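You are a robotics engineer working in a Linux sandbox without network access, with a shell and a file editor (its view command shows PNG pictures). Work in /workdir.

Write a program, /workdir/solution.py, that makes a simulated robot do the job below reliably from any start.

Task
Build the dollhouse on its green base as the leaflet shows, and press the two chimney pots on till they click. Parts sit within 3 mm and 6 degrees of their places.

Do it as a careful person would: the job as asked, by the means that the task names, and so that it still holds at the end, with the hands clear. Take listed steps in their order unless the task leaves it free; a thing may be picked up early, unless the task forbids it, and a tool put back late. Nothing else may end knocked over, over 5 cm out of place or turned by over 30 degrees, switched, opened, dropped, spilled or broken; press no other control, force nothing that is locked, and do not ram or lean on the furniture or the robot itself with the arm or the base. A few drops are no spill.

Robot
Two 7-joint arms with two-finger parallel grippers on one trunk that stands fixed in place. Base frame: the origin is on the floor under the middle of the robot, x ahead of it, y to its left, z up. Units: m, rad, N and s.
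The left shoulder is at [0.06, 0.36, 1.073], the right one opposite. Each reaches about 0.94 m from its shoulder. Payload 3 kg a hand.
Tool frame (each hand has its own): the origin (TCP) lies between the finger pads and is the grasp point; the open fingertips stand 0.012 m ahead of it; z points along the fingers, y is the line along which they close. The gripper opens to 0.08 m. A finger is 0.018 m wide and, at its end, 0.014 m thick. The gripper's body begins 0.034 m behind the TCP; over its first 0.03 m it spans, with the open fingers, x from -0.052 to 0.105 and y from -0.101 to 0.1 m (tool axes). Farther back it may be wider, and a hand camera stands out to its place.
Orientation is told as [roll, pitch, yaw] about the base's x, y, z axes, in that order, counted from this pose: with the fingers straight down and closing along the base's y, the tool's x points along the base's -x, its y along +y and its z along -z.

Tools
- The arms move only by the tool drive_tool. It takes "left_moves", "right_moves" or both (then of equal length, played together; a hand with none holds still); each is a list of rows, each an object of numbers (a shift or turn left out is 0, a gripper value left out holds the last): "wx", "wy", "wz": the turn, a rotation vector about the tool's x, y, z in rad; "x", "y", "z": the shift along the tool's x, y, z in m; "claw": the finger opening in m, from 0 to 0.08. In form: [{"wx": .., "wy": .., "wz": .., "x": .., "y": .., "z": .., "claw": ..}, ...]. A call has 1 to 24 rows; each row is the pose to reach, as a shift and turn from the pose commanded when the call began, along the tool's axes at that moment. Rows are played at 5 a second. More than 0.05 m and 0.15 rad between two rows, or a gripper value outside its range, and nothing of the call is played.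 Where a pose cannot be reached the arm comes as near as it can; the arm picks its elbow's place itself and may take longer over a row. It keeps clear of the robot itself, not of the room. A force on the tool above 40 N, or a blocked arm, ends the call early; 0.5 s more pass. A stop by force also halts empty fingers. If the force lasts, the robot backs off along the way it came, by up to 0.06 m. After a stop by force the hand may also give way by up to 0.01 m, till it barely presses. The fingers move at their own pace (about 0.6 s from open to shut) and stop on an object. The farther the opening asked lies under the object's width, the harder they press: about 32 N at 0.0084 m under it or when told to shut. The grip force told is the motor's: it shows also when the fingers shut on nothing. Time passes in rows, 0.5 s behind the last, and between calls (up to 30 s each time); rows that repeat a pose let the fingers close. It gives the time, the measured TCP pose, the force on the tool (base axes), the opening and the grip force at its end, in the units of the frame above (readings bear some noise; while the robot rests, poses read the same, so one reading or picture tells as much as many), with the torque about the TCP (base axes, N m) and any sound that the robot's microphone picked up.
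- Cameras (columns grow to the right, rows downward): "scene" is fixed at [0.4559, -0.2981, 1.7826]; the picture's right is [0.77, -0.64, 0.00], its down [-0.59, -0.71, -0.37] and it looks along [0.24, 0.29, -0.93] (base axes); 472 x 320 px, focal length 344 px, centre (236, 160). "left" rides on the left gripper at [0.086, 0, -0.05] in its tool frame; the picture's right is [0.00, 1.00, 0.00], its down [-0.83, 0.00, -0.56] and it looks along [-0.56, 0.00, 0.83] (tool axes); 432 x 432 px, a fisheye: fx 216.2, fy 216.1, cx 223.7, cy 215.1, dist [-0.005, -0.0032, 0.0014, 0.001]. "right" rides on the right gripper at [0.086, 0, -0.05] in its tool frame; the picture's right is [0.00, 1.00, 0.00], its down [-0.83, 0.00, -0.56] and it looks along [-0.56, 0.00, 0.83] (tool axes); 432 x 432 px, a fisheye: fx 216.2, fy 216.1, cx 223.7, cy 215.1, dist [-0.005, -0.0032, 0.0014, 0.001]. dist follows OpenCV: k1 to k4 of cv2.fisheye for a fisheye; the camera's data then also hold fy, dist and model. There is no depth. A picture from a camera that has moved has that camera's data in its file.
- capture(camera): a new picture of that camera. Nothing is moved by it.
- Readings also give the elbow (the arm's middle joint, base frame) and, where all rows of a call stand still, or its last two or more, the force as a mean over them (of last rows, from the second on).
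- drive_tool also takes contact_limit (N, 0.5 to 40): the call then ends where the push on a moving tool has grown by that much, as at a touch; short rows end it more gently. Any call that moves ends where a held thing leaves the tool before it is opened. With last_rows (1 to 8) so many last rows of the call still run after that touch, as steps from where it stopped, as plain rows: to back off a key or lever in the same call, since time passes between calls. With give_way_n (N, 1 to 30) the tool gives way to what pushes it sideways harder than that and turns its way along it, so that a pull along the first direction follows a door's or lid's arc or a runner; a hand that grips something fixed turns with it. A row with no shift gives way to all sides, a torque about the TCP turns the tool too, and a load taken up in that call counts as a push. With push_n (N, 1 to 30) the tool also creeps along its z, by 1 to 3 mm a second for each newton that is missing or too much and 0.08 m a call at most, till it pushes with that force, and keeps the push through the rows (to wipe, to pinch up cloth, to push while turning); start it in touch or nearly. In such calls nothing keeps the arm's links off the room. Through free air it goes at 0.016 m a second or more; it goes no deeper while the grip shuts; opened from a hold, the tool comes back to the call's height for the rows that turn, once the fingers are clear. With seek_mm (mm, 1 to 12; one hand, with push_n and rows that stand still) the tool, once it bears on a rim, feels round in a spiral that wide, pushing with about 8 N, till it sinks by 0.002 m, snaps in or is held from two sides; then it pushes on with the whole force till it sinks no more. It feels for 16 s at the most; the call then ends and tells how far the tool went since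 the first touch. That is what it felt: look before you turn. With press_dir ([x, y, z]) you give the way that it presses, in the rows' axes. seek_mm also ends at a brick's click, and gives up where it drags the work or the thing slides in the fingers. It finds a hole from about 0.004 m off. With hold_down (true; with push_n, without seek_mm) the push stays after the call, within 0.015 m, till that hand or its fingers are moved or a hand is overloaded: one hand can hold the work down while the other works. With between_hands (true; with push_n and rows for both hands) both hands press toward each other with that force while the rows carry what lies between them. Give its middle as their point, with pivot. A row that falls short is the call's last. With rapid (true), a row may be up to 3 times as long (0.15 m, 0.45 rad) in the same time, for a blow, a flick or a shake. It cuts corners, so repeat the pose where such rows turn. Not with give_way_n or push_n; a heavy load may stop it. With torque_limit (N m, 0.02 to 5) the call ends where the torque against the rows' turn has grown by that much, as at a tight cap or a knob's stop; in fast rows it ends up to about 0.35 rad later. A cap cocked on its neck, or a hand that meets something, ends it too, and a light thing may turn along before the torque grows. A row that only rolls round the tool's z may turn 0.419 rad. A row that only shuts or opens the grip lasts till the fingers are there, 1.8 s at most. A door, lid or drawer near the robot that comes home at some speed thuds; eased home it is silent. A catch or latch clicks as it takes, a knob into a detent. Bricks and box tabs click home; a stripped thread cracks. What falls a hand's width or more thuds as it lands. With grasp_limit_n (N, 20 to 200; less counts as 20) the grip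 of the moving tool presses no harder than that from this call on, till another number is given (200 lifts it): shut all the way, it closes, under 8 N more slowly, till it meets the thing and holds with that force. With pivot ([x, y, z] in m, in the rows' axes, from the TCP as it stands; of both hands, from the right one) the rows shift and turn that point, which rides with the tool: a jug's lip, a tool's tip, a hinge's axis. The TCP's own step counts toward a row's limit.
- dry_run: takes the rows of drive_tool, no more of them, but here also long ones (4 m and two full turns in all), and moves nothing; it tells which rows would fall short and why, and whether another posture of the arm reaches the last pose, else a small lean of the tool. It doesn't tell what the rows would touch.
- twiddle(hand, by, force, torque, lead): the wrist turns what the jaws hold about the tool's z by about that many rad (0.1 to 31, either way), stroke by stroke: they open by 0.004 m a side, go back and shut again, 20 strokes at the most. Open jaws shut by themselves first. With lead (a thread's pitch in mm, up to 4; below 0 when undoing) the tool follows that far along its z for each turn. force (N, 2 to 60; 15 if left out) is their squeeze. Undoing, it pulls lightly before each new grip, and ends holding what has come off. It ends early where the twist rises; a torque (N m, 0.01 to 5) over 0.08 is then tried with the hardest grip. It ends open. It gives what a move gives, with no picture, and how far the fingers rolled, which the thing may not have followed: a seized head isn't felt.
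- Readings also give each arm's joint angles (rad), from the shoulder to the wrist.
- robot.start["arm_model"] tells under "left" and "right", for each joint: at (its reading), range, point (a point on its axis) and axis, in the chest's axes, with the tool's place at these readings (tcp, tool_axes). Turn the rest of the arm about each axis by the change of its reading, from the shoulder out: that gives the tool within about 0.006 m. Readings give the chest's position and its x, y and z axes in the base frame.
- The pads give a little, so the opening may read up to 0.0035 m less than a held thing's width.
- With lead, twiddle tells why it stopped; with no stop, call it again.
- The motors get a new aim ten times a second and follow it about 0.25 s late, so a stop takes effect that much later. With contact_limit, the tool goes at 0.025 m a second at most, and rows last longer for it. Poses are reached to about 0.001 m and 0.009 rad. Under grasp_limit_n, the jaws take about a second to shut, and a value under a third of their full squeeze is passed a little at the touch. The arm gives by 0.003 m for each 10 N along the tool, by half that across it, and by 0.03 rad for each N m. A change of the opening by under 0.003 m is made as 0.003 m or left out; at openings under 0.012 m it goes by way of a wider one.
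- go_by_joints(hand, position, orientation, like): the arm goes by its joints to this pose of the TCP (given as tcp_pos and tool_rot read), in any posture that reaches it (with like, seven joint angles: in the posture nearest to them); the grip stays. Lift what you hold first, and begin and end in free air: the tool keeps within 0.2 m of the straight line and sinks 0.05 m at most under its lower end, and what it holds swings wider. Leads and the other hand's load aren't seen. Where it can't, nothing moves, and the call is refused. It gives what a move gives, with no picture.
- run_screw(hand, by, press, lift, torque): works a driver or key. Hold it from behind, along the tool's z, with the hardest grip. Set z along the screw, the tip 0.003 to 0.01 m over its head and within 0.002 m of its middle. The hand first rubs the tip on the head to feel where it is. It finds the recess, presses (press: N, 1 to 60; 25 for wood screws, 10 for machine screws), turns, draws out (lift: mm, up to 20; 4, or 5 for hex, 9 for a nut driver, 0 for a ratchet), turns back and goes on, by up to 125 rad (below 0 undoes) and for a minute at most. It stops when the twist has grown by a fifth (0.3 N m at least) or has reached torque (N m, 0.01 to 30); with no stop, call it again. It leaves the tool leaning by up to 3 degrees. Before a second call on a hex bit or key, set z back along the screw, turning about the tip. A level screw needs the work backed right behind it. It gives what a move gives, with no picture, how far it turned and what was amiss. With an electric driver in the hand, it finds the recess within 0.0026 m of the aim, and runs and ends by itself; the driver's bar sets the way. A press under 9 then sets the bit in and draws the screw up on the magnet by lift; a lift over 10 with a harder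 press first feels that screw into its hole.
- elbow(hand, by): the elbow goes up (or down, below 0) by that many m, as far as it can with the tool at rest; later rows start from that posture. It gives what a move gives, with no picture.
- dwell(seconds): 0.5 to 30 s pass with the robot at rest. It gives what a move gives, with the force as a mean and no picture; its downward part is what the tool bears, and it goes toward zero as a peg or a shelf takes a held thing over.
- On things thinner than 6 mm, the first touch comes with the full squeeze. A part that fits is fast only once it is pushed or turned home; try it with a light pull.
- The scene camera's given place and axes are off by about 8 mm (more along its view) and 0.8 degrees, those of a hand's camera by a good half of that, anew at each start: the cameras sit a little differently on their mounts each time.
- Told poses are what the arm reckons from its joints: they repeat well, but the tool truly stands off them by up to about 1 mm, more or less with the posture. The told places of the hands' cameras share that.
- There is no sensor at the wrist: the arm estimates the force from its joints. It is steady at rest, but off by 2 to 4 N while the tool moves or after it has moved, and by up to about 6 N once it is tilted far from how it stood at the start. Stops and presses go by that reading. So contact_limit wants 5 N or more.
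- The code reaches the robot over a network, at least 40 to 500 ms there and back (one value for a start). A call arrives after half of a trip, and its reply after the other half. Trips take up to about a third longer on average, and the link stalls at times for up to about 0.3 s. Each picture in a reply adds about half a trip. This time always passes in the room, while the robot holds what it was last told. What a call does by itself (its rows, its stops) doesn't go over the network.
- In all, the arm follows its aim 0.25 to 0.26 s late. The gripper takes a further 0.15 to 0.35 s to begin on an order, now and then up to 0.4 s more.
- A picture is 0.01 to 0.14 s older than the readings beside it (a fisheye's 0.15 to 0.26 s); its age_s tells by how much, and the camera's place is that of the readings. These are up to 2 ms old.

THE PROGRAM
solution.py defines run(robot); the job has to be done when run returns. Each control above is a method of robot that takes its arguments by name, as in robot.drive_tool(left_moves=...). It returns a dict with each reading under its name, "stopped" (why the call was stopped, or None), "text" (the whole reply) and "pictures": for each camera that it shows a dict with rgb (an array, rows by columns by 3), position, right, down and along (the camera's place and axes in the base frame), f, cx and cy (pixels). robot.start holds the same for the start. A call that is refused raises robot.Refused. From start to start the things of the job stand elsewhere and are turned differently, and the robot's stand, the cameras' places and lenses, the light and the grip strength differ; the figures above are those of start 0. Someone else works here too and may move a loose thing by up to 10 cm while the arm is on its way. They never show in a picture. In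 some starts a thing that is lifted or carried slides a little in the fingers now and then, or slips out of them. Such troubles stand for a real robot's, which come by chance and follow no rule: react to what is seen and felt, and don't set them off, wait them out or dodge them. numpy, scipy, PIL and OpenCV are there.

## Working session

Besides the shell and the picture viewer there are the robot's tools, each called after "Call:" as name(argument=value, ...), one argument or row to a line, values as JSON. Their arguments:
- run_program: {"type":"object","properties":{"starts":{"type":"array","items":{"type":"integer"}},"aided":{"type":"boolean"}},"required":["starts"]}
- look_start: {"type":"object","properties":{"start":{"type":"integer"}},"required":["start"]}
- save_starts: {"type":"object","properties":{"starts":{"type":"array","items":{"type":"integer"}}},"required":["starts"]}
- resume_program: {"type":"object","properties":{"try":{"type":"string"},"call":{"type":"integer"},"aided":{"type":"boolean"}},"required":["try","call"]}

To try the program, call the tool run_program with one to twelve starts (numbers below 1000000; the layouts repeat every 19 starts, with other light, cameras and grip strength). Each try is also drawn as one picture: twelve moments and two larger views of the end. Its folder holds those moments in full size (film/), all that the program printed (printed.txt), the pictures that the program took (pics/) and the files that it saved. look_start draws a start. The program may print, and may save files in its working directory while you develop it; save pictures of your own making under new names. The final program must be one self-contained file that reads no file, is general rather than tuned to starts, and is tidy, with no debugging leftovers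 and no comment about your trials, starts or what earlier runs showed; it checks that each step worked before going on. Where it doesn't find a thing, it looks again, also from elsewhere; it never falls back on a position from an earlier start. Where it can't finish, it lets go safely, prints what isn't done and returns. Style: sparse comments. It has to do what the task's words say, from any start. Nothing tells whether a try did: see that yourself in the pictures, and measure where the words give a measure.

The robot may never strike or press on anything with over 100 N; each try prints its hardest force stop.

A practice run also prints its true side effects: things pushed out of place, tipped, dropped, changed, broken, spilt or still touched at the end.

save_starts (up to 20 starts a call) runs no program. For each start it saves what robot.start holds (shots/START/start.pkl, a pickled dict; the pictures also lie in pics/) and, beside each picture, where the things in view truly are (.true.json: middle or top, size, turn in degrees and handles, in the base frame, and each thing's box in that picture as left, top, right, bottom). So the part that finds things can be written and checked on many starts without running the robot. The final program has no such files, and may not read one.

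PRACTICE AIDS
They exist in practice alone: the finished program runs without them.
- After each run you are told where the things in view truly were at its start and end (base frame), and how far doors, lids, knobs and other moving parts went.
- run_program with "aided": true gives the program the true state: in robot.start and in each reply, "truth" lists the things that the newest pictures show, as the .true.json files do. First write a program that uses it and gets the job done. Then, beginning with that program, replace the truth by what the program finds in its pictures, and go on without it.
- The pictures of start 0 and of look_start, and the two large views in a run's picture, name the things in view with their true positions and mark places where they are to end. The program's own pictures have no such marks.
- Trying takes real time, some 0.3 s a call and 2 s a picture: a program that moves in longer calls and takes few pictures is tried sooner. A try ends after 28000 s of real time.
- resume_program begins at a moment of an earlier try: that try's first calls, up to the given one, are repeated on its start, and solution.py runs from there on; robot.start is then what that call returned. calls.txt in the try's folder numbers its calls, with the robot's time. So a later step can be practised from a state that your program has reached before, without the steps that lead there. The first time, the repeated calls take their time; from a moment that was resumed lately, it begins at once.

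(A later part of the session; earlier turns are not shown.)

```bash
cd /workdir; cat src/e_plan.py
```

```text
# ---------------------------------------------------------------- planning

DOWN = np.diag([-1.0, 1.0, -1.0])
WRIST_REACH = 0.718
HEADINGS = np.arange(-2.4, 2.5, 0.4)


def hand_axes(heading, lean=(0, 0)):
    """The camera stands out toward the heading; the fingers lean toward lean, by its length."""
    return rot([lean[1], -lean[0], 0]) @ rot((heading + np.pi) * UP) @ DOWN


PALM = np.vstack([lattice((-21, 21), (-102, 102), (-34, -34))]
                 + [lattice((-x, x), (-102, 102), (z, z), step=7) for x, z in ((25, -48), (28, -68), (32, -95))]
                 + [lattice((-52, -30), (-22, 22), (-85, -48), step=8), lattice((68, 105), (-17, 17), (-72, -36), step=8),
                    lattice((30, 68), (-10, 10), (-62, -62), step=8), lattice((-45, 45), (-45, 45), (-170, -110), step=15)])
HULL = np.vstack([PALM[::5], lattice((-9, 9), (-54, 54), (12, 12), step=18)])
WRIST = unit(lattice((-1, 1), (-1, 1), (-1, 0), step=0.3)) * 0.065


def finger_points(opening):
    one = np.vstack([lattice((-9, 9), (0, y), (z, z), step=5) for y, z in
                     ((14, 12), (14, 6), (14, 0), (14, -6), (17, -12), (21, -19), (24, -26))]) + [0, opening / 2, 0]
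    return np.vstack([one, one * [1, -1, 1]])


def hand_shape(opening):
    """The fingers with a margin and the palm, to mask them in pictures."""
    outline = ((-0.3, 13.5), (16, 13.5), (27, -25), (27, -36), (-0.3, -36))
    return Shape([Solid('other', [(x, s * (opening / MM / 2 + y), z) for x in (-11, 11) for y, z in outline])
                  for s in SIDES] + [box('other', (-21, 21), (-102, 102), (-120, -34))])


def wrist_of(shoulder, T):
    flange = T[:3, 3] - 0.207 * T[:3, 2]
    out = flange - shoulder
    return flange - 0.088 * unit(out - T[:3, 2] * (out @ T[:3, 2]))


def stretch(arm, T):
    return norm(wrist_of(arm.shoulder, T) - arm.shoulder)


def within_reach(arm, T):
    """The pose, drawn in toward the shoulder if the arm is too short for it."""
    out = wrist_of(arm.shoulder, T) - arm.shoulder
    excess = norm(out[:2]) - np.sqrt(WRIST_REACH ** 2 - out[2] ** 2)
    return shifted(T, -max(excess, 0) * unit(out * [1, 1, 0]))


def forearm_of(out):
    """The forearm's line with the elbow up, for a wrist that stands so far out from the shoulder."""
    side = unit(np.array([-out[1], out[0], 0]))
    return rot(side * (np.arccos(min((0.0476 + out @ out) / (0.7856 * norm(out)), 1)) + 0.21)) @ unit(out), side


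def wrist_bend(arm, T):
    """How far the hand hangs down from the forearm's line; near zero the wrist may flip over."""
    forearm, side = forearm_of(wrist_of(arm.shoulder, T) - arm.shoulder)
    return np.arctan2(np.cross(forearm, T[:3, 2]) @ side, forearm @ T[:3, 2]) + abs(T[:3, 2] @ side)


def wrist_strain(arm, T):
    """A cost that grows as the wrist's joints near their limits, for a hand that may point anywhere."""
    z, out = T[:3, 2], wrist_of(arm.shoulder, T) - arm.shoulder
    for _ in range(3):
        forearm, side = forearm_of(out)
        across = unit(forearm - z * (forearm @ z))
        out = T[:3, 3] - 0.207 * z - 0.088 * across - arm.shoulder
    heading = arm.split(T)[3] - np.arctan2(out[1], out[0])
    twist = heading + wrap(np.arctan2(across @ T[:3, 1], across @ T[:3, 0]) - heading) - arm.easy_heading
    roll, bend = np.arctan2(z @ side, z @ np.cross(side, forearm)), np.arccos(forearm @ z)
    return strain(arm, T) + 6 * (max(abs(roll) - 1.5, 0) + max(0.6 - bend, 0) + max(abs(twist) - 1.8, 0))


def gap(points, bodies):
    """The least distance of the points from the bodies, counted up to 3 cm."""
    least = 0.03
    for body in bodies:
        local, shape = apply(inv(body.T), points), body.shape
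        local = local[((local > shape.low - least) & (local < shape.high + least)).all(1)]
        if len(local):
            least = min(least, shape.distance(local).min())
    return least


def hand_gap(arm, T, opening, part, world):
    others = [b for b in world if b is not part]
    bulk = np.vstack([apply(T, PALM), wrist_of(arm.shoulder, T) + WRIST])
    fingers = apply(T, finger_points(opening))
    return min(gap(bulk, others) - 2 * MM, gap(fingers, others), fingers[:, 2].min() - TABLE, bulk[:, 2].min() - TABLE)


class Grasp:
    """A hand pose on a part, the part's width there and the play to come and go with (mm)."""

    def __init__(self, pose, width, play, cost, turn=0.0):
        self.pose, self.approach = pose, flat(*pose[:3, 3], turn) @ frame(R=pose[:3, :3])
        self.width, self.opening, self.cost = width * MM, min((width + play) * MM, 0.08), cost


def from_above(point, heading, lean, width, play, cost=0.0, turn=0.0):
    pose = frame(np.array(point) * MM, hand_axes(np.radians(heading), np.radians(lean)))
    return Grasp(pose, width, play, cost + norm(np.radians(lean)) ** 2 * 4 + abs(turn) / 4, np.radians(turn))


@functools.lru_cache(None)
def grasps_for(shape):
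    """The grasps with which a part can be set into the house."""
    leans = range(0, 65, 5)
    if shape is STAIRS:
        places = ((17, 38, 0), (11, 32, 0.3), (19, 50, 1.5), (13, 42, 1.5), (5, 33, 1.5), (-4, 24, 2), (-8, 30, 2.3))
        return [from_above((0, y, z), 90, (0, a), 26, 22 + abs(turn), cost, turn)
                for a in leans for turn in (0, -12, 12, -22, 22) for y, z, cost in places]
    if shape in BACK_WALLS:
        return ([from_above((0, 2, z), 90, (0, a), 59, 14, abs(a - 20) / 30 + (z - 55) / 4) for a in leans for z in (55, 60)]
                + [from_above((14 * s, 0, 62), 90 - 90 * s, (a * s, 0), 8, 14, 15) for s in SIDES for a in (0, 15)])
    if shape in (DOOR, WINDOW):
        return [from_above((0, 0, shape.high[2] / MM - 1), 90, (0, a), 44, 14, abs(a - 20) / 30) for a in range(0, 45, 3)]
    if shape in (SIDE_WALL, INNER_WALL):
        return [from_above((0, y, z), 90, (0, a), 8, 14, abs(y + 8) / 20 + abs(a - 15) / 30 + (z - 56) / 4)
                for a in leans for y in (-8, -16, -24, -32) for z in (56, 61)]
    if shape is FLOOR:
        return ([from_above((27, -35.85, 11), 0, (-a, 0), 36.3, 13) for a in (0, 5, 10, 15, -5, -10, -15)]
                + [from_above((71, y, 12 if a else 11), 90, (0, a), 58, 13, 2) for y in (3, -4) for a in (0, 10, 20, 30)])
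    if shape is ROOF:
        return ([from_above((0, 0, 61.5), 90, (0, a), 60, 12, abs(a - 20) / 30) for a in leans[:8]]
                + [from_above((0, 0, 58), 180, (-a, 0), 8, 14, 3) for a in leans[:5]])
    return [from_above((0, 0, z), 0, (a, 0), 16, 20, abs(a - 20) / 30 + cost) for a in leans for z, cost in ((19, 0), (26, 4))]


def strain(arm, T):
    """A cost that grows as the arm straightens or its wrist nears a limit."""
    reach, heading = stretch(arm, T), arm.split(T)[3]
    out = T[:3, 3] - arm.shoulder
    twist = abs(heading - np.arctan2(out[1], out[0]) - arm.easy_heading)
    if reach > WRIST_REACH or twist > 2.4:
        return np.inf
    return (max(reach - 0.685, 0) / 0.012) ** 2 + 4 * max(twist - 1.9, 0) + 6 * max(0.3 - wrist_bend(arm, T), 0)


def tightness(room):
    return (max(0.006 - room, 0) / 0.002) ** 2 + 20 * (room < 0.5 * MM) if room > -1.5 * MM else np.inf


Plan = collections.namedtuple('Plan', 'cost grasp hold')
NO_PLAN = Plan(np.inf, None, None)


def cheapest(plans, extra, enough=1000):
    """The plan that is best once an extra cost is added, which is slow to reckon."""
    found = [NO_PLAN]
    for cost, grasp, hold in sorted(plans, key=lambda p: p[0]):
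        if cost >= min(p.cost for p in found) or len(found) > enough:
            break
        cost += extra(grasp, hold)
        found += [Plan(cost, grasp, hold)] * bool(cost < np.inf)
    return min(found, key=lambda p: p.cost)


def repeat_cost(part, hold):
    """A cost for holds that are like those which have failed."""
    cosines = [(hold * failed)[:3, :2].sum(0) for failed in part.failed_holds if norm((hold - failed)[:3, 3]) < 0.015]
    return sum(20 * (max(x, 0) ** 4 + y ** 4) for x, y in cosines)


def facing(arm, part, seat):
    """A round part's seat is turned so that a grasp's lean points away from the shoulder."""
    out = seat[:3, 3] - arm.shoulder
    return flat(*seat[:3, 3], np.arctan2(out[1], out[0])) if part is POT else seat


def holds_for(part):
    """Each grasp with its cost and its hand pose on the part, for each way round that the part may go."""
    spins = symmetries(part.shape)
    if part.shape is ROOF or not (part.stray or part.shape is POT):
        spins = spins[:1]
    return [(grasp.cost, grasp, spin @ grasp.approach) for grasp in grasps_for(part.shape) for spin in spins]


def approach(T, by=0.03):
    """The hand comes straight down to this pose, and from there slides its pads along the part."""
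    return shifted(T, by * unit(UP - T[:3, 1] * T[2, 1]))


def plan_grasp(arm, part, goal, world):
    """The best grasp that is in reach and in the clear both at the part and where it is let go."""
    goal = facing(arm, part.shape, goal)

    def crowding(grasp, hold):
        poses = [part.T @ hold, goal @ grasp.pose] + [approach(part.T @ hold, by) for by in (0.015, 0.03)] * part.stray
        return tightness(min(gap(apply(hold, PALM), [Body('', part.shape)]),
                             *(hand_gap(arm, T, grasp.opening, part, world) for T in poses)))

    return cheapest([(cost + repeat_cost(part, hold) + strain(arm, part.T @ hold) + strain(arm, goal @ grasp.pose), grasp, hold)
                     for cost, grasp, hold in holds_for(part) if (part.T @ hold)[2, 2] < -0.4], crowding)


def outlook(arm, spot, eye):
    """A hand pose that shows the spot from about the eye's place."""
    out, heading = unit((spot - arm.shoulder) * [1, 1, 0]), arm.split(arm.T)[3]

    def option(back, turn, lean):
        T = arm.viewpoint(eye - back * out, turn, lean * out[:2])
        sight = unit(spot - eye + back * out) @ T[:3, :3] @ unit(np.array([-0.35, 0, 1]))
        return strain(arm, T) + 40 * back - 30 * sight + 12 * max(0.45 - wrist_bend(arm, T), 0) + abs(turn - heading) / 2, T

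    return min(itertools.starmap(option, itertools.product(
        (0, 0.03, 0.06, 0.1, 0.15, 0.22, 0.3), arm.easy_heading + HEADINGS, np.arange(0, 0.7, 0.15))),
        key=lambda o: o[0])[1]


def outline_gap(body, T, other):
    """The gap between the footprints of a body at pose T and another body."""
    corners = [apply(pose, [(x, y, 0) for x in (s.low[0], s.high[0]) for y in (s.low[1], s.high[1])])[:, :2]
               for pose, s in ((T, body.shape), (other.T, other.shape))]
    a, b = (c @ np.hstack([T[:2, :2], other.T[:2, :2]]) for c in corners)
    return max((a.min(0) - b.max(0)).max(), (b.min(0) - a.max(0)).max())


def site_strain(left, right, T):
    """How far the arms have to stretch for the farthest steps with the base at T."""
    reaches = [stretch(left, T @ frame((0.048, 0.046, 0.104), hand_axes(np.pi / 2, (0, 0.5)))),
               stretch(left, T @ frame((0, 0.048, 0.078), hand_axes(np.pi / 2, (0, 0.5)))),
               stretch(left, T @ frame((0.091, -0.028, 0.08), hand_axes(np.pi / 2, (0, 0.5)))),
               stretch(right, T @ frame((0.027, -0.036, 0.1), hand_axes(0))) - 0.01,
               stretch(right, facing(right, POT, T @ frame((-0.068, 0, 0.25))) @ frame(R=hand_axes(0, (0.5, 0))))]
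    return np.log(np.exp(np.array(reaches) / 0.005).sum()) * 0.005


def plan_site(left, right, base, world):
    """Poses that slide the base to where both arms reach all of the house and the floors stay free."""
    others = [b for b in world if not b.carrier and b is not base]
    palms = [apply(b.T @ grasps_for(FLOOR)[0].pose, PALM) for b in others if b.shape is FLOOR]
    palms = np.vstack([np.zeros((1, 3))] + [p[p[:, 2] < TABLE + 0.1] for p in palms])

    def cost(T):
        room = min(outline_gap(base, T, b) for b in others)
        walls = [Body('', SIDE_WALL, T @ frame((x, -0.004, 0.018))) for x in (-0.091, 0, 0.091)]
        return (max(site_strain(left, right, T), 0.665) + 0.05 * norm(T[:2, 3] - base.T[:2, 3])
                + 0.02 * abs(wrap(yaw_of(T) - yaw_of(base.T))) + 3 * max(0.006 - room, 0)
                + 3 * max(0.009 - gap(palms, walls), 0) + max(-2.0 - yaw_of(T), 0))

    path, least = [base.T], cost(base.T)
    steps = [s for s in itertools.product((-2 * MM, 0, 2 * MM), (-2 * MM, 0, 2 * MM), (-0.015, 0, 0.015)) if any(s)]
    while True:
        T = path[-1]
        options = [flat(T[0, 3] + dx, T[1, 3] + dy, T[2, 3], yaw_of(T) + turn) for dx, dy, turn in steps]
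        costs = [cost(option) for option in options]
        if min(costs) > least - 1e-5:
            return path
        path, least = path + [options[np.argmin(costs)]], min(costs)


# ---------------------------------------------------------------- turning a fallen part in two hands

MEETING = np.array([0.62, 0.0, 1.08])
TURNS = Rotation.random(4000, RANDOM).as_matrix()
# closing axis, width, and the places (xs, ys, zs) between pairs of faces
SHORT_PINCHES = [(0, 8, [0], (-37, -18, 18, 37), (8, 35, 62)), (2, 70, [0], (-15, 15), [35]), (1, 32, [0], (-29, 29), (10, 36))]
LONG_PINCHES = [(1, 8, (-80, -20, 20, 80), [0], (8, 62)), (0, 59, [0], [0], (46, 60)), (2, 70, (-18, 18), [0], [35]),
                (2, 30, (-48, 48), [0], [15]), (2, 10, [-48], [0], [5]), (0, 28.5, (-80.75, 80.75), [0], (42, 60))]
PINCHES = {
    SIDE_WALL: SHORT_PINCHES, INNER_WALL: SHORT_PINCHES, DOOR_WALL: LONG_PINCHES, WINDOW_WALL: LONG_PINCHES,
    WINDOW: [(0, 44, [0], [0], (3, 18, 33)), (1, 15, (-14, 0, 14), [0], (4, 32)), (2, 44, (-12, 12), [0], [18])],
    DOOR: [(0, 44, [0], [0], (5, 28, 51)), (1, 15, (-14, 0, 14), [0], (4, 28, 52)), (2, 64, (-12, 12), [0], [28])],
    STAIRS: [(0, 26, [0], (-18, 0, 22), [9]), (0, 26, [0], [22], (30, 52)), (1, 63, [0], [0], [3]),
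             (2, 69, [0], [30], [34.5]), (2, 39.4, [0], [-7], [19.7])],
    FLOOR: [(2, 9, (-45, 0, 60), (-42, 42), [4.5]), (1, 36.3, [27], [-35.85], [4.5]), (1, 22.2, [27], [42.9], [4.5]),
            (0, 58, [71], [7], [4.5])],
    ROOF: [(0, 60, [0], [0], [55]), (1, 8, (-20, 0, 20), [0], [55]), (1, 22, (-68, 68), [0], [51])],
    POT: [(0, 16, [0], [0], (-1, 4, 12))],
}


@functools.lru_cache(None)
def pinches(shape, step, depths, slack=0):
    """Grasps from all sides, more or less deep. With slack the fingers come askew and turn the part as they shut."""
    grasps, part = [], [Body('', shape)]
    skews = [slack * unit(np.array([x, 0, z])) for x in (-1, 0, 1) for z in (-1, 0, 1) if bool(x or z) == bool(slack)]
    for axis, width, *places in PINCHES[shape]:
        pads = np.vstack([lattice((-4, 4), [side * (width / 2 - 0.5)] * 2, (-6, 6)) for side in SIDES])
        for point, side, angle, back in itertools.product(itertools.product(*places), SIDES, range(0, 360, step), depths):
            y = side * np.eye(3)[axis]
            z = rot(np.radians(angle) * y) @ np.roll(y, 1)
            pose = frame((point - back * z) * MM, np.column_stack([np.cross(y, z), y, z]))
            grasp = Grasp(pose, width, 16 + 35 * slack, back / 3 + 40 * norm(pose[:3, 3] - shape.middle))
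            if (width + 70 * slack < 80 and shape.distance(apply(pose, pads)).reshape(2, -1).min(1).max() < 0.2 * MM
                    and gap(apply(pose, finger_points(grasp.width + 2 * MM)), part) > 0.8 * MM
                    and gap(apply(pose, PALM), part) > 4 * MM):
                grasps += [(grasp.cost, grasp, pose @ frame(R=rot(skew))) for skew in skews]
    return grasps


def endings(arm, part, goal, world):
    """The best holds with which the arm could set the part at the goal."""
    goal = facing(arm, part.shape, goal)
    costs = {grasp: strain(arm, goal @ grasp.pose) + tightness(hand_gap(arm, goal @ grasp.pose, grasp.opening, part, world))
             for grasp in grasps_for(part.shape)}
    plans = [(cost + costs[grasp], grasp, hold) for cost, grasp, hold in holds_for(part)
             if costs[grasp] < 25 and np.allclose(grasp.approach, grasp.pose)]
    return sorted(plans, key=lambda p: p[0])[:400 if part.shape is POT else 30]


def hands_gap(A, opening_a, B, opening_b):
    (fingers_a, palm_a), (fingers_b, palm_b) = ((apply(T, finger_points(opening)), apply(T, PALM))
                                                for T, opening in ((A, opening_a), (B, opening_b)))
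    return min(cKDTree(a).query(b, distance_upper_bound=0.03)[0].min() - margin for a, b, margin in (
        (fingers_a, fingers_b, 2 * MM), (fingers_a, palm_b, 7 * MM), (palm_a, fingers_b, 7 * MM), (palm_a, palm_b, 14 * MM)))


def meetings(giver, held, taker, hold):
    """Poses of the part for a hand-over with their costs, the best first."""
    hands = ((giver, held), (taker, hold))
    askew = sum(1 - TURNS @ pose[:3, 2] @ unit(np.array([0.3, -0.7 * arm.sign, -0.65])) for arm, pose in hands)
    poses = [(askew[k], frame(MEETING, TURNS[k]) @ frame(-held[:3, 3])) for k in np.argsort(askew)[:60]]
    return sorted(((8 * cost + sum(wrist_strain(arm, T @ pose) for arm, pose in hands), T) for cost, T in poses), key=lambda m: m[0])


def plan_handover(part, giver, held, opening, taker, options, onward=lambda grasp: 0):
    """The best of the taker's holds while the giver has its own."""
    def meeting(grasp, hold):
        room = hands_gap(held, opening, hold, grasp.opening) if held[:3, 2] @ hold[:3, 2] < 0.5 else 0
        if room < 1.5 * MM:
            return np.inf
        return max(0.008 - room, 0) / MM + max(meetings(giver, held, taker, hold)[0][0] - 3, 0) + onward(grasp)

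    return cheapest([(cost + repeat_cost(part, hold), grasp, hold) for cost, grasp, hold in options], meeting, 4)


def plan_pinch(arm, part, world, slack, onward):
    """The best way for the arm to take up a part as it lies."""
    def crowding(grasp, hold):
        room, T = np.inf, part.T @ hold
        for pose in (T, approach(T, 0.012), approach(T), shifted(approach(T), 0.025 * UP)):
            room = min(room, hand_gap(arm, pose, grasp.opening, None, world))
            if room < -0.5 * MM:
                return np.inf
        return tightness(room + 2 * MM) + onward(grasp)

    return cheapest([(cost + 30 * slack + repeat_cost(part, hold) + strain(arm, T) + 6 * (1 + T[2, 2]), grasp, hold)
                     for cost, grasp, hold in pinches(part.shape, 15, (0, 5, 9, 13, 17), slack)
                     for T in [part.T @ hold] if T[2, 2] < -0.45], crowding, 25)


def way_out(arm, world):
    """Hand poses after which the load lifts without taking anything along: upright in its holes, or slid clear."""
    part, others = arm.load, [b for b in world if b is not arm.load]
    pegs = part.shape.corners[part.shape.corners[:, 2] < -6 * MM]
    if part.T[2, 2] > 0.9 and gap(apply(part.T, pegs), others) < -3 * MM:
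        return [flat(*part.T[:3, 3], yaw_of(part.T)) @ inv(part.T) @ arm.T]
    points = np.vstack([apply(part.T, part.shape.points), apply(arm.T, np.vstack([finger_points(arm.width), PALM[::3]]))])
    points = points[np.min([b.distance(points) for b in others], axis=0) > 0]

    def snag(way):
        path = np.vstack([np.linspace(0, way, int(norm(way) / 0.004) + 1), way + np.outer(np.arange(0, 0.1, 0.004), UP)])
        return -gap((points + path[:, None] + 3 * MM * UP).reshape(-1, 3), others)

    for length in (0, 0.01, 0.02, 0.04, 0.06):
        way = min((rot(k * np.pi / 6 * UP)[0] * length for k in range(12 if length else 1)), key=snag)
        if snag(way) < 2 * MM:
            return [shifted(arm.T, by + 3 * MM * UP) for by in (0, way)]
    return [arm.T]


def outside(point):
    """How far a point lies outside the part of the table where the hands work with ease."""
    return norm(point[:2] - np.clip(point[:2], (0.63, -0.48), (0.86, 0.37)))


def free_ways(arms, part, world):
    """Shifts along which a part can slide, the ones after which it is easiest to take first."""
    others, points, ways = [b for b in world if b is not part], apply(part.T, part.shape.points), []
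    tilt = np.tan(np.arccos(min(abs(part.T[2, :3]).max(), 1)))
    touching = min(gap(points, others), 0) - 1.5 * MM
    for turn, length in itertools.product(np.arange(12) * np.pi / 6, (0.02, 0.04)):
        slopes = (length * np.array([np.cos(turn), np.sin(turn), climb]) for climb in (0, tilt))
        way = next((w for w in slopes if all(gap(points + k * w, others) > touching for k in (0.25, 0.5, 0.75, 1))), None)
        if way is not None and outside(middle_of(part) + way) < max(outside(middle_of(part)), 0.03):
            moved = Body('', part.shape, shifted(part.T, way))
            arm = min(arms, key=lambda a: norm(middle_of(moved) - a.shoulder))
            ease = plan_pinch(arm, moved, others + [moved], 0, lambda grasp: 0).cost
            ways.append((min(ease, 40) + 150 * norm(way) + 200 * way[2] + 500 * outside(middle_of(moved)), way))
    return [way for _, way in sorted(ways, key=lambda w: w[0])]


def plan_drag(arm, part, way, world):
    """A pose for the shut fingers on top of a part, from which they can draw it along."""
    middle, fingers = middle_of(part), finger_points(0)
    rays = unit(middle + lattice((-90, 90), (-90, 90), (0, 0), step=5) * part.shape.radius / 0.09 - (middle + UP))
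    reach, _, normal = part.shape.cast(apply(inv(part.T), middle + UP), rays @ part.T[:3, :3])
    level = np.isfinite(reach) & (normal @ part.T[2, :3] > 0.8)
    spots = RANDOM.permutation(middle + UP + rays[level] * reach[level, None])[:60]
    out, plans = unit(middle - arm.shoulder)[:2], []
    for heading, lean, side in itertools.product(arm.easy_heading + HEADINGS, (0, 0.3, 0.6, 0.85), (0, -1, 1)):
        R = hand_axes(heading, lean * unit(out))
        points = fingers @ R.T
        tip = points[points[:, 2] < points[:, 2].min() + MM].mean(0) + side * 0.01 * R[:, 1] * (not lean)
        plans += [(100 * norm(np.cross(spot - middle, unit(way))) + 2 * lean + abs(side), None, frame(spot - tip, R)) for spot in spots]

    def crowding(_, T):
        ends = T, shifted(T, way)
        cost = sum(strain(arm, end) for end in ends)
        if cost == np.inf or gap(np.vstack([apply(T, fingers), apply(T, PALM) - 5 * MM * UP]), [part]) < -1.5 * MM:
            return np.inf
        return cost + tightness(min(hand_gap(arm, end, 0, part, world) for end in ends))

    return cheapest(plans, crowding, 20)


def plan_nudge(arm, wall, out, world):
    """A pose in which the shut fingers all but touch the upright wall's top, on the side that out points to."""
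    fingers, ahead, plans = finger_points(0), unit((middle_of(wall) - arm.shoulder)[:2]), []
    near = [b for b in world if b.distance(middle_of(wall)[None]) < 0.05]
    for heading, lean, along in itertools.product(arm.easy_heading + HEADINGS, (0, 0.3, 0.6), (-0.85, -0.16, 0.16, 0.85)):
        R = hand_axes(heading, lean * ahead)
        spot = apply(wall.T, along * long_axis(wall.shape) * wall.shape.high + 0.058 * UP)
        T = frame(spot - min(fingers @ R.T, key=lambda point: point[2]), R)
        plans.append((2 * lean + abs(along) + strain(arm, shifted(T, 0.03 * out)), None, T))

    def touching(T):
        return next((shifted(T, d * out) for d in np.arange(0, 0.04, MM) if gap(apply(T, fingers) + d * out, near) > MM), T)

    def crowding(_, T):
        return tightness(min(hand_gap(arm, shifted(touching(T), by * out), 0, None, world) for by in (0.008, 0.02)))

    plan = cheapest(plans, crowding, 20)
    return plan if plan is NO_PLAN else plan._replace(hold=touching(plan.hold))


def plan_rest(arm, part, world):
    """A hand pose that lays the load low on a flat top or a board on a rest, clear of other things."""
    held, shape = inv(part.T) @ arm.T, part.shape
    plans = [(strain(arm, b.T @ held) - 12, b, b.T @ held) for b in world
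             if b.shape is BOARD_REST and shape in (FLOOR, ROOF) and held[2, 2] < -0.5]
    spots = [(None, np.array([x, y, TABLE])) for x in (0.65, 0.7, 0.75, 0.8) for y in np.arange(-0.42, 0.4, 0.06)]
    spots += [(b, apply(b.T, (x, 0, b.shape.high[2]))) for b in world for x in (-0.06, -0.03, 0, 0.03, 0.06)
              if b.shape in (FLOOR, LONG_RACK, SHORT_RACK) and not (b.carrier or b.stray)]
    for (top, spot), yaw, R in itertools.product(spots, np.arange(3) * np.pi / 6, RIGHT_ANGLES):
        height = -((shape.corners - shape.middle) @ R[2]).min()
        T = flat(*spot + (height + MM) * UP, yaw) @ frame(R=R) @ frame(-shape.middle) @ held
        if T[2, 2] < -0.3:
            plans.append((100 * height + 6 * T[2, 2] + 20 * norm(spot[:2] - MEETING[:2]) + strain(arm, T), top, T))

    def crowding(top, T):
        room = gap(apply(T @ inv(held), shape.points), [b for b in world if b not in (top, part)])
        return tightness(min(room, hand_gap(arm, T, arm.grasp.opening, part, world))) - room / 0.005 + 6

    return cheapest(plans, crowding, 20).hold
```

```bash
cd /workdir; cat src/b_parts.py src/d_scene.py src/d_stray.py
```

```text
# ---------------------------------------------------------------- the parts, in mm
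# x runs along the house's width, y toward its back; z = 0 is the face that a part rests on.

# log(R/G), log(B/G) and log(G) in shade and in light, and the spread of the two ratios
PALETTE = {
    'other': ((0.25, -0.31, 3.7), (0.22, -0.23, 4.7), (0.04, 0.045)),
    'brown': ((0.41, -0.44, 3.0), (0.32, -0.36, 4.25), (0.05, 0.06)),
    'green': ((-0.15, -0.52, 3.8), (-0.19, -0.51, 4.95), (0.06, 0.08)),
    'wood': ((0.27, -0.52, 4.35), (0.19, -0.37, 5.2), (0.04, 0.06)),
    'yellow': ((0.15, -0.48, 3.9), (0.12, -0.43, 5.2), (0.04, 0.09)),
    'blue': ((-0.06, -0.06, 3.7), (-0.21, 0.13, 5.0), (0.07, 0.09)),
    'pink': ((0.50, -0.16, 3.5), (0.38, -0.05, 4.8), (0.05, 0.07)),
    'white': ((0.10, -0.16, 4.55), (0.07, -0.11, 5.35), (0.04, 0.055)),
    'glass': ((-0.06, -0.09, 4.2), (-0.15, -0.03, 5.0), (0.05, 0.05)),
    'red': ((0.94, -0.39, 3.1), (0.85, -0.20, 4.2), (0.10, 0.10)),
    'slate': ((-0.03, -0.01, 3.4), (-0.08, 0.12, 4.8), (0.05, 0.07)),
    'brick': ((0.54, -0.36, 3.7), (0.50, -0.34, 4.6), (0.06, 0.08)),
    'clay': ((0.60, -0.66, 3.7), (0.47, -0.45, 4.7), (0.06, 0.11)),
}
NAMES = list(PALETTE)
COLOUR = {name: k for k, name in enumerate(NAMES)}
BASE_GREEN = np.array([-0.18, -0.51, 4.75])
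SIDES = (-1, 1)


def peg(x, y, z, length):
    return lathe('wood', x, y, [(2.7, z), (2.7, z + length - np.sign(length) * 2.5), (1.4, z + length)], 10)


def prism(colour, half_length, outline):
    return Solid(colour, [(s * half_length, y, z) for s in SIDES for y, z in outline])


def long_wall(left_sill, right_sill):
    spans = [(-95, -66.5, 70), (-66.5, -29.5, left_sill), (-29.5, 29.5, 70), (29.5, 66.5, right_sill), (66.5, 95, 70)]
    return Shape([box('pink', (a, b), (-4, 4), (0, top)) for a, b, top in spans]
                 + [peg(-75, 0, 0, -8), peg(75, 0, 0, -8), peg(0, 0, 70, 7)])


def short_wall(colour, spans):
    return Shape([box(colour, (-4, 4), (a, b), (low, 70)) for a, b, low in spans]
                 + [peg(0, -30, 0, -8), peg(0, 30, 0, -8), peg(0, 0, 70, 7)])


def insert(height, panes, panel=()):
    """A door or window: two flanges on a core, with the panes and panel painted on them."""
    paint = [('glass', (a * s, b * s), zs, 7.6) for a, b, zs in panes for s in SIDES] + list(panel)
    return Shape([box('white', (-22, 22), (5 * s, 7.5 * s), (-4, height)) for s in SIDES]
                 + [box('white', (-17.6, 17.6), (-5, 5), (0, height))]
                 + [box(colour, xs, (7 * s, y * s), zs) for colour, xs, zs, y in paint for s in SIDES])


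WALL_HOLES = [(x, y) for x in (-91, 0, 91) for y in (-34, 26)] + [(-75, 46), (75, 46)]
TOP_HOLES = [(-91, -4), (0, -4), (91, -4), (0, 46)]
BASE = Shape([box('green', (-110, 110), (-65, 65), (0, 18))],
             [(x, y, 18, 3.1) for x, y in WALL_HOLES + [(27, -22), (27, 14)]])
FLOOR = Shape([box('wood', (-100, 12.3), (-54, 54), (0, 9)), box('wood', (42, 100), (-54, 54), (0, 9)),
               box('wood', (12.3, 42), (-54, -17.7), (0, 9)), box('wood', (12.3, 42), (31.8, 54), (0, 9))],
              [(x, y, 9, 3.1) for x, y in WALL_HOLES + TOP_HOLES])
DOOR_WALL, WINDOW_WALL = long_wall(10, 30), long_wall(30, 30)
SIDE_WALL = short_wall('yellow', [(-45, 45, 0)])
INNER_WALL = short_wall('blue', [(-45, -13, 0), (-13, 13, 50), (13, 45, 0)])
BACK_WALLS, WALLS = (DOOR_WALL, WINDOW_WALL), (DOOR_WALL, WINDOW_WALL, SIDE_WALL, INNER_WALL)
WINDOW = insert(40, [(1.5, 18, (0, 16.5)), (1.5, 18, (19.5, 36))])
DOOR = insert(60, [(2, 14, (30.5, 52))], [('red', (-18, 18), (0, 56), 7.55)])
STAIRS = Shape([box('red', (-13, 13), (9 * k - 31.5, 9 * k - 22.5), (0, 9.86 * (k + 1))) for k in range(7)]
               + [peg(0, -20, 0, -8), peg(0, 16, 0, -8)])
ROOF = Shape([prism('slate', 106, [(0, 47.5), (58.5 * s, 3.3), (56.5 * s, 0.7), (0, 43.4)]) for s in SIDES]
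             + [prism('pink', 100, [(-54, 0), (54, 0), (0, 41)]), box('slate', (-30, 30), (-4, 4), (40, 62))]
             + [box('brick', (57 * s, 79 * s), (-11, 11), (35, 57.3)) for s in SIDES]
             + [peg(68 * s, 0, 57.3, 10) for s in SIDES])
POT = Shape([lathe('clay', 0, 0, profile, 20) for profile in
             ([(8.2, 0), (8.2, 8)], [(7.5, 8), (6.5, 21)], [(8.2, 21), (8.2, 24.5)])], [(0, 0, 24.5, 5.1)])
LONG_RACK = Shape([box('brown', (-140, 140), (-85, 69), (-14, 0))])
SHORT_RACK = Shape([box('brown', (-109, 109), (-52, 52), (-14, 0))])
BOARD_REST = Shape([box('brown', (54 * s, 66 * s), (-45, 45), (-18, 0)) for s in SIDES]
                   + [box('brown', (-54, 54), (-10, 10), (-18, -12))])
STAIR_HOLDER = Shape([box('brown', (-23, 23), (-43, 43), (-14, 0))])


def long_axis(shape):
    return np.eye(3)[np.argmax((shape.high - shape.low)[:2])]


def symmetries(shape):
    count = 24 if shape is POT else 1 if shape in (STAIRS, DOOR_WALL, FLOOR) else 2
    return [flat(0, 0, 0, 2 * np.pi * k / count) for k in range(count)]


# ---------------------------------------------------------------- finding the things

WORK_AREA = ((0.54, 0.99), (-0.60, 0.50))
ON_TABLE = (0.02, 0.02, 0.0004, 0.002, 0.002, 0.15)
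SETTLED = (0.006, 0.006, 0.0007, 0.003, 0.003, 0.05)
Outset = collections.namedtuple('Outset', 'views world')


def levelled(body):
    return flat(*body.T[:2, 3], body.level, yaw_of(body.T))


class Trouble(Exception):
    pass


class Unreachable(Trouble):
    pass


class Scene:
    """All known things. Parts ride on their racks, in a hand or on the house's base."""

    def __init__(self):
        def thing(name, shape, height, *layers):
            body = Body(name, shape, flat(0, 0, TABLE + height * MM))
            body.level, body.layers = body.T[2, 3], layers
            return body

        def rider(name, shape, rack, x=0, y=0, z=0):
            return Body(name, shape, frame(np.array([x, y, z]) * MM), rack)

        self.base = thing('base', BASE, 0, ('green', 17))
        self.floors = [thing('floor', FLOOR, 18, ('wood', 8)) for _ in range(2)]
        self.roof = thing('roof', ROOF, 18, ('slate', 3), ('brick', 55))
        self.pots = [thing('chimney pot', POT, 0, ('clay', 17)) for _ in range(2)]
        holder = thing('stair holder', STAIR_HOLDER, 14, ('red', 8), ('red', 52))
        long_rack = thing('long rack', LONG_RACK, 14, ('pink', 66), ('white', 32))
        short_rack = thing('short rack', SHORT_RACK, 14, ('yellow', 67), ('blue', 67))
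        self.stairs = rider('staircase', STAIRS, holder)
        self.door_wall = rider('door wall', DOOR_WALL, long_rack)
        self.window_wall = rider('window wall', WINDOW_WALL, long_rack, y=50)
        self.door = rider('door', DOOR, long_rack, -102, -63.3, -6)
        self.windows = [rider('window', WINDOW, long_rack, x, -63.3, -6) for x in (102, 34, -34)]
        self.side_walls = [rider('side wall', SIDE_WALL, short_rack, x) for x in (95, 19, -19, -95)]
        self.inner_walls = [rider('inner wall', INNER_WALL, short_rack, x) for x in (57, -57)]
        self.loose = [self.base, *self.floors, self.roof, long_rack, short_rack, holder, *self.pots]
        self.riders = [self.stairs, self.door_wall, self.window_wall, self.door, *self.windows,
                       *self.side_walls, *self.inner_walls]
        self.world, self.outset = [], None

    def group(self, body):
        return [b for b in self.loose + self.riders if b.rides_on(body)]

    def marks(self, body):
        """The parts of a group that tell its pose; racks are too faint and inserts sit loosely."""
        vague = ('brown', 'white') if body is self.base else ('brown',)
        return [b for b in self.group(body) if b.shape.solids[0].colour not in vague]

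    def find(self, body, views, area=WORK_AREA, blurs=(5, 2.5, 1.3), least=0.5):
        """Searches the views for a thing that stands on the table."""
        group, before = self.group(body), body.T
        others = [b for b in self.world if b not in group]
        found = []

        def taken():
            return any(outline_gap(body, body.T, b) < -0.012 for b in others if not b.carrier)

        layers = [(colour, z + (b.T - before)[2, 3] / MM) for b in group if b in self.loose for colour, z in b.layers]
        poses = candidates(body, layers, views, group, area, 12)
        if body in self.world:
            poses.insert(1, (before, max(poses[0][1], 0.1)))
        for pose, score in poses:
            body.T = flat(*pose[:3, 3], self.upright_yaw(body, yaw_of(pose)))
            if taken() or score < 0.1 or len(found) == 4 or (found and score < 0.65 * found[0][2]):
                continue
            middle = pose[None, :3, 3]
            near = sorted(views, key=lambda v: norm(v.project(middle)[0] - v.centre) / 400 + norm(v.T[:3, 3] - middle))[:4]
            errors = [v.error for v in near]
            share, count = support(fit(near, [Free(body, ON_TABLE)], others + group, blurs, self.marks(body)))
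            for v, error in zip(near, errors):
                v.error = error
            found.append((share * (count > 12) * (not taken()), body.T, score))
        note('find', body.name, [(round(float(a), 2), round(float(c), 2)) for a, b, c in found])  # DEV
        share, body.T, _ = max(found, key=lambda f: f[0], default=(0, before, 0))
        if share < least:
            body.T = before
            return False
        self.world = others + group
        return True

    @staticmethod
    def upright_yaw(body, yaw):
        """Of a symmetric thing's two headings, the one with its back away from the robot."""
        return yaw - np.pi * (np.sin(yaw) > 0) if body.shape in (ROOF, SHORT_RACK) else yaw

    def read_survey(self, views):
        """Calibrates the cameras on the big flat things and finds the rest; gives what is missing."""
        self.world = []
        for body in self.loose[:3]:
            self.find(body, views, blurs=(8, 4, 2), least=0.2)
        if self.world:
            self.calibrate(views, (8, 5, 3))
        self.world = []
        missing = [body.name for body in self.loose if not self.find(body, views)]
        if not missing:
            self.calibrate(views, (2, 1))
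            for view in views:
                view.maps.clear()
            self.outset = Outset(views, [Body(b.name, b.shape, b.T) for b in self.world])
        return missing

    def calibrate(self, views, blurs):
        things = [b for b in self.loose if b in self.world]
        return fit(views, [Free(b, ON_TABLE) for b in things], self.world, blurs,
                   [b for thing in things for b in self.marks(thing)], calibrate=True)


def balance(arm, views):
    """Sets a camera's tint from the green of the base."""
    tones = np.vstack([v.tones[40:270, 60:380].reshape(-1, 3) for v in views])
    green = tones[(tones[:, 0] < -0.03) & (tones[:, 1] < -0.35) & (tones[:, 2] > 4.2)]
    if len(green) > 1500:
        arm.tint = np.median(green, axis=0) - BASE_GREEN


# ---------------------------------------------------------------- finding a part that has fallen

CELL, GRID = 3 * MM, (150, 150, 90)
TUMBLED = (0.008, 0.008, 0.008, 0.2, 0.2, 0.2)
TOPS = (BASE, FLOOR, LONG_RACK, SHORT_RACK, STAIR_HOLDER)
RIGHT_ANGLES = Rotation.create_group('O').as_matrix()


def over_table(points):
    low, high = np.transpose(WORK_AREA)
    return ((points[..., :2] > low + (0.015, -0.05)) & (points[..., :2] < high + (0.08, 0))).all(-1)


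def traces(part, view, world):
    """Per pixel, how surely it shows the part's colours on no known thing, and the range of what is known."""
    colours, eye = {s.colour for s in part.shape.solids} - {'wood'} or {'wood'}, view.T[:3, 3]
    height, width = view.rgb.shape[:2]
    rays = view.rays(np.dstack(np.meshgrid(np.arange(0.5, width, 2), np.arange(0.5, height, 2))))
    hits = [view.cast(some, world) for some in np.array_split(rays.reshape(-1, 3), 6)]
    reach, colour = (np.concatenate([hit[k] for hit in hits]).reshape(rays.shape[:2]) for k in (0, 3))
    trusted = np.isfinite(reach) | over_table(eye + rays * (eye[2] - TABLE) / np.maximum(-rays[..., 2:], 0.01))
    reach, colour, trusted = (cv2.resize(np.float32(image), (width, height), interpolation=cv2.INTER_NEAREST)
                              for image in (reach, colour, trusted))
    known = np.max([cv2.dilate(np.float32(colour == k), np.ones((5, 5))) * view.likeness(NAMES[int(k)]) * (k > 1)
                    for k in np.unique(colour)], axis=0)
    own, ground = (np.max([view.likeness(c) for c in names], axis=0) for names in (colours, {'other', 'brown', 'wood'} - colours))
    sureness = cv2.dilate(own / (own + np.maximum(1.6 * known, ground) + 0.05), np.ones((2, 2)))
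    return np.float32(np.minimum(sureness, 0.25 + trusted) + 0.05), np.minimum(reach, 2)


def evidence(part, views, world, low):
    """How well the views agree that the part's colours show in each cell of a grid; below zero inside of things."""
    images, grid = [traces(part, view, world) for view in views], np.zeros(GRID, np.float32)
    for x in range(1, GRID[0] - 1):
        points = low + CELL * (np.indices((1, *GRID[1:])).reshape(3, -1).T + (x, 0, 0))
        total, count = 0.7 * np.log(0.15), 0.7
        for view, (sureness, reach) in zip(views, images):
            at = view.project(points)
            visible = view.shows(at) & (norm(points - view.T[:3, 3], axis=1) < sample(reach, at) + CELL)
            total, count = total + visible * np.log(sample(sureness, at)), count + visible
        taken = points[:, 2] < TABLE - 1.5 * MM
        for body in world:
            near = np.flatnonzero(norm(points - middle_of(body), axis=1) < body.shape.radius)
            taken[near] |= body.distance(points[near]) < -1.5 * MM
        grid[x, 1:-1, :-1] = np.where(taken, -0.5, np.exp(total / count)).reshape(GRID[1:])[1:-1, :-1]
    return grid


def guesses(part, views, world, spot, outset):
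    """Poses at which the part fills the most evidence that was not there at the outset, by many random climbs."""
    shape, low = part.shape, np.r_[spot - CELL * GRID[0] / 2, TABLE - 0.006]
    early = sorted(outset.views, key=lambda view: norm(view.T[:2, 3] - spot))[:7]
    clutter = cv2.dilate(evidence(part, early, outset.world, low), np.ones((5, 5)))
    grid = (evidence(part, views, world, low) * np.clip(1.7 - 2.3 * clutter, 0.3, 1)).ravel()
    cloud = RANDOM.uniform(shape.low - 0.012, shape.high + 0.012, (20000, 3))
    depth = shape.distance(cloud)
    inner, outer = cloud[depth < 0] - shape.middle, cloud[(depth > 0.005) & (depth < 0.01)][:40] - shape.middle
    inner = np.vstack([inner[:55], inner[cKDTree(inner).query(RANDOM.permutation(shape.points)[:40] - shape.middle)[1]]])

    def score(R, p):
        cells = (np.int32((cloud @ R.as_matrix().transpose(0, 2, 1) + p[:, None] - low) / CELL + 0.5) for cloud in (inner, outer))
        a, b = (grid[np.ravel_multi_index(cell.T, GRID, mode='clip')] for cell in cells)
        return a.mean(0) - 0.35 * np.maximum(b, 0).mean(0)

    odds = np.maximum(grid, 0, dtype=float) ** 5
    cells = np.unravel_index(RANDOM.choice(len(grid), 6000, p=odds / odds.sum()), GRID)
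    p, R = low + CELL * np.column_stack(cells), Rotation.random(6000, RANDOM)
    best = score(R, p)
    for scale in np.geomspace(1, 0.08, 70):
        q = p + RANDOM.normal(0, scale * (0.004 + shape.radius / 6), p.shape)
        Q = Rotation.from_rotvec(RANDOM.normal(0, 0.4 * scale, p.shape)) * R
        new = score(Q, q)
        _, place, crowd = np.unique(p // 0.04 @ (1, 100, 10000), return_inverse=True, return_counts=True)
        keep = np.argsort(0.03 * np.log(crowd[place]) - np.maximum(new, best))[:int(len(p) * 0.965)]
        keep += len(p) * (new > best)[keep]
        p, R, best = np.vstack([p, q])[keep], Rotation.concatenate([R, Q])[keep], np.r_[best, new][keep]
    poses, places = [], np.einsum('nij,mj->nmi', R.as_matrix(), inner[:30]) + p[:, None]
    while len(poses) < 6 and best.max() > 0.15:
        k = best.argmax()
        T = frame(p[k], R[k].as_matrix()) @ frame(-shape.middle)
        poses += [T] * resting(part, T, world, 0.008)
        note('   guess %.2f' % best[k], p[k].round(3), R[k].as_matrix()[2].round(1), resting(part, T, world, 0.008))  # DEV
        best[np.maximum(shape.distance(apply(inv(T), places.reshape(-1, 3))), 0).reshape(len(p), -1).mean(1) < 2.5 * MM] = 0
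    return poses


def flips(shape):
    """The turns after which a shape fills about the same space."""
    turns = [frame(shape.middle) @ frame(R=R) @ frame(-shape.middle) for R in RIGHT_ANGLES]
    return [T for T in turns if (shape.distance(apply(T, shape.core)) < 3 * MM).mean() > 0.75]


def resting(part, T, others, slack=0):
    """Whether a part at this pose lies on something and not within it."""
    points, core = apply(T, part.shape.points), apply(T, part.shape.core)
    height, within = points[:, 2].min() - TABLE, np.any([b.distance(core) < 0 for b in others], axis=0).mean()
    return bool(over_table(core.mean(0) + (0.01, 0, 0)) and height > -0.009 - slack and within < 0.25 + 30 * slack
                and min(height - 0.012, gap(points, others)) < 0.013 + slack)


def lay_flat(part, views, others, share):
    """Sets a part that lies about flat on a top exactly flat on it, if the pictures agree."""
    tilted, middle = part.T, frame(middle_of(part))
    face = max(RIGHT_ANGLES[:, 2], key=lambda axis: axis @ tilted[2, :3])
    lean = np.cross(tilted[:3, :3] @ face, UP)
    T = middle @ frame(R=rot(lean)) @ inv(middle) @ tilted
    tops = [TABLE] + [apply(b.T, b.shape.high)[2] for b in others if b.shape in TOPS and not b.stray]
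    rise = min(np.array(tops) - apply(T, part.shape.corners)[:, 2].min(), key=abs)
    if norm(lean) < 0.12 and abs(rise) < 3 * MM:
        part.T, upward = shifted(T, rise * UP), abs(face) > 0.5
        spread = np.r_[np.where(upward, 0.0002, 0.002), np.where(upward, 0.03, 0.002)]
        level = support(fit(views, [Free(part, spread)], others + [part], (2, 1.3, 1.2)))[0]
        note('   flat %.2f %.2f' % (level, share), (rise / MM).round(1), lean.round(2))  # DEV
        part.T, part.spread = (part.T, spread) if level > share - 0.03 else (tilted, SEATED)


def track_down(part, views, scene, spot, least=0.58):
    """Fits a part that may lie anyhow near the spot; False if it is not to be seen."""
    others, turns, before = [b for b in scene.world if b is not part], flips(part.shape), part.T
    middle, blurs = frame(part.shape.middle), (16, 8, 4, 2, 1.3) if part.shape.radius > 0.08 else (5, 2.5, 1.3)

    def refit(seeds, blurs):
        return best_fit(views, Free(part, TUMBLED), seeds, others + [part], blurs, check=lambda: resting(part, part.T, others))

    poses = guesses(part, views, others, spot, scene.outset)
    unturned = [shifted(before, ((T - before) @ middle)[:3, 3] * (1, 1, 0)) for T in poses[:3]]
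    share = refit([before] + unturned + [T @ turn for T in poses for turn in turns[:4]], blurs)
    for _ in range(3):
        if 0.3 < share < 0.7:
            refit([twisted(part.T @ middle, RANDOM.normal(0, 0.7 * bool(k), 6) * TUMBLED) @ inv(middle) for k in range(9)], blurs)
        share = refit([part.T @ turn for turn in turns], (3, 1.5, 1.2))
        if not 0.3 < share < 0.7:
            break
    note('  track', part.name, '%.2f' % share, apply(part.T, part.shape.middle).round(3), 'up', part.T[2, :3].round(2))  # DEV
    stayed = any(near_pose(part.T @ turn, before, 5 * MM, 0.1) for turn in turns)
    if share < min(least, 0.5 if stayed else 1):
        part.T = before
        return False
    alike = turns if part.shape is WINDOW else symmetries(part.shape)
    part.T = max((part.T @ turn for turn in alike), key=lambda T: np.trace(T[:3, :3] @ before[:3, :3].T))
    if part.shape is POT and abs(part.T[2, 2]) < 0.8:
        part.T = part.T @ flat(0, 0, 0, np.arctan2(-part.T[2, 0], part.T[2, 1]))
    part.spread = SEATED
    lay_flat(part, views, others, share)
    return True


def review(views, scene, spots, unknown=None):
    """Refits what stands near the spots. A knocked part becomes a stray, unless it is a wall that leans in its holes."""
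    world = [b for b in scene.world if b is not unknown]
    for body in sorted((b for b in world if root_of(b) in world), key=lambda b: bool(b.carrier)):
        before, marks = body.T, [b for b in scene.marks(body) if b in world] if body in scene.loose else [body]
        if not marks or body.shape in (BOARD_REST, DOOR, WINDOW) or body.distance(np.array(spots)).min() > 0.1:
            continue
        if not (body.carrier or body.stray):
            share, count = support(fit(views, [Free(body, SETTLED, levelled(body))], world, (8, 4, 2, 1.3), marks))
            note('  root', body.name, '%.2f/%d' % (share, count), fmt(twist_between(before, body.T)))  # DEV
            body.T = body.T if share > 0.55 and count > 60 else before
            continue
        share, count = support(fit(views, [Free(body, SEATED)], world, (2, 1.3), [body]))
        if share < 0.68 and count > 60:
            axis = long_axis(body.shape)
            seeds = [before @ frame(R=rot(tilt * axis)) for tilt in (0, -0.12, 0.12, -0.25, 0.25)]
            askew = best_fit(views, Free(body, TUMBLED), seeds, world, (5, 2.5, 1.3), [body])
            note('  near', body.name, '%.2f/%d %.2f' % (share, count, askew), fmt(twist_between(before, body.T)))  # DEV
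            if askew > max(share + 0.1, 0.55) and not near_pose(before, body.T, 4 * MM, 0.05):
                note('  KNOCKED', body.name)  # DEV
                tilt, in_holes = twist_between(before, body.T)[3:] @ axis, near_pose(before, body.T, 3 * MM, 0.25)
                body.lean = np.sign(tilt) * (body.shape in WALLS and bool(body.seated) and in_holes and abs(tilt) > 0.06)
                if not body.lean:
                    body.set_loose()
                    continue
        body.T = before


def check_back_walls(view, world):
    """Notes a back wall whose top shows where it would be if the wall leaned outward; that shows under a floor too."""
    line = lattice((-90, 90), (1.5, 1.5), (69.9, 69.9), step=3)
    for wall in (b for b in world if b.shape in BACK_WALLS and b.seated and not b.stray):
        points = apply(wall.T @ frame(R=rot((-0.15, 0, 0))), line[wall.shape.distance(line) < 0])
        pixels, sights = view.project(points), points - view.T[:3, 3]
        reach, _, _, colour, _ = view.cast(unit(sights), world)
        telling = view.shows(pixels, 5) & (reach > norm(sights, axis=1)) & (colour != COLOUR['pink'])
        if sample(view.map('pink'), pixels)[telling].sum() > 0.45 * (telling.sum() + 5):
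            wall.lean = -1
            note('  LEANS', wall.name, '%.2f/%d' % (sample(view.map('pink'), pixels)[telling].mean(), telling.sum()))  # DEV


def slid_poses(view, load, hold):
    """Poses of a hold, slid and swung between the pads, at which the load's outline covers most of its colours."""
    eye, points = view.T[:3, 3], RANDOM.normal(middle_of(load), 0.6 * load.shape.radius, (1200, 3))
    points = points[view.shows(view.project(points)) & np.isinf(view.cast(unit(points - eye), [])[0])][:600]
    own = np.max([sample(view.map(s.colour), view.project(points)) for s in load.shape.solids], axis=0) - 0.5

    def slid(x, z, swing):
        return hold @ frame((x, 0, z), rot((0, swing, 0)))

    def cover(slide):
        T = slid(*slide) @ load.local
        return own @ np.isfinite(load.shape.cast(apply(inv(T), eye), unit(points - eye) @ T[:3, :3])[0])

    slides = RANDOM.uniform((-0.016, -0.006, -0.8), (0.016, 0.026, 0.8), (600, 3))
    for scale in (0.6, 0.3):
        slides = np.repeat(sorted(slides, key=cover)[-20:], 10, axis=0)
        slides += RANDOM.normal(0, scale, slides.shape) * (0.005, 0.005, 0.2)
    return [slid(*slide) for slide in sorted(slides, key=cover)[-40::4]]


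def find_top(view, window, world):
    """Only a window's top has no groove. Notes the shading of the sides in view and turns the model to suit."""
    eye, middle = view.T[:3, 3], frame(WINDOW.middle)
    poses = [window.T @ middle @ frame(R=rot((0, k * np.pi / 2, 0))) @ inv(middle) for k in range(4)]
    for k, T in enumerate(poses):
        points = apply(T, lattice((-13, 13), (-6.4, 6.4), (40, 40), step=0.81))
        pixels = view.project(points)
        clear = view.shows(pixels) & (view.cast(unit(points - eye), world)[0] > norm(points - eye, axis=1) - MM)
        lines = pixels.reshape(-1, 17, 2)[clear.reshape(-1, 17).all(1)]
        if len(lines) > 10 and T[:3, 2] @ unit(eye - points[0]) > 0.45 and norm(lines[0, 0] - lines[0, -1]) > 13:
            shade = np.log(sample(view.rgb, lines).sum(2).mean(0) + 1)
            window.grooves[k] = (filled(shade) - shade).mean()
            DEV['txt'] += ['groove %d %.2f' % (k, window.grooves[k])]  # DEV
    k = np.argmin(window.grooves + [0, 0.002, 0.001, 0.002])
    if k:
        window.T, window.grooves, window.failed_holds, window.spread = poses[k], np.roll(window.grooves, -k), [], SEATED
        DEV['txt'] += ['TURNED %d' % k]  # DEV
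```

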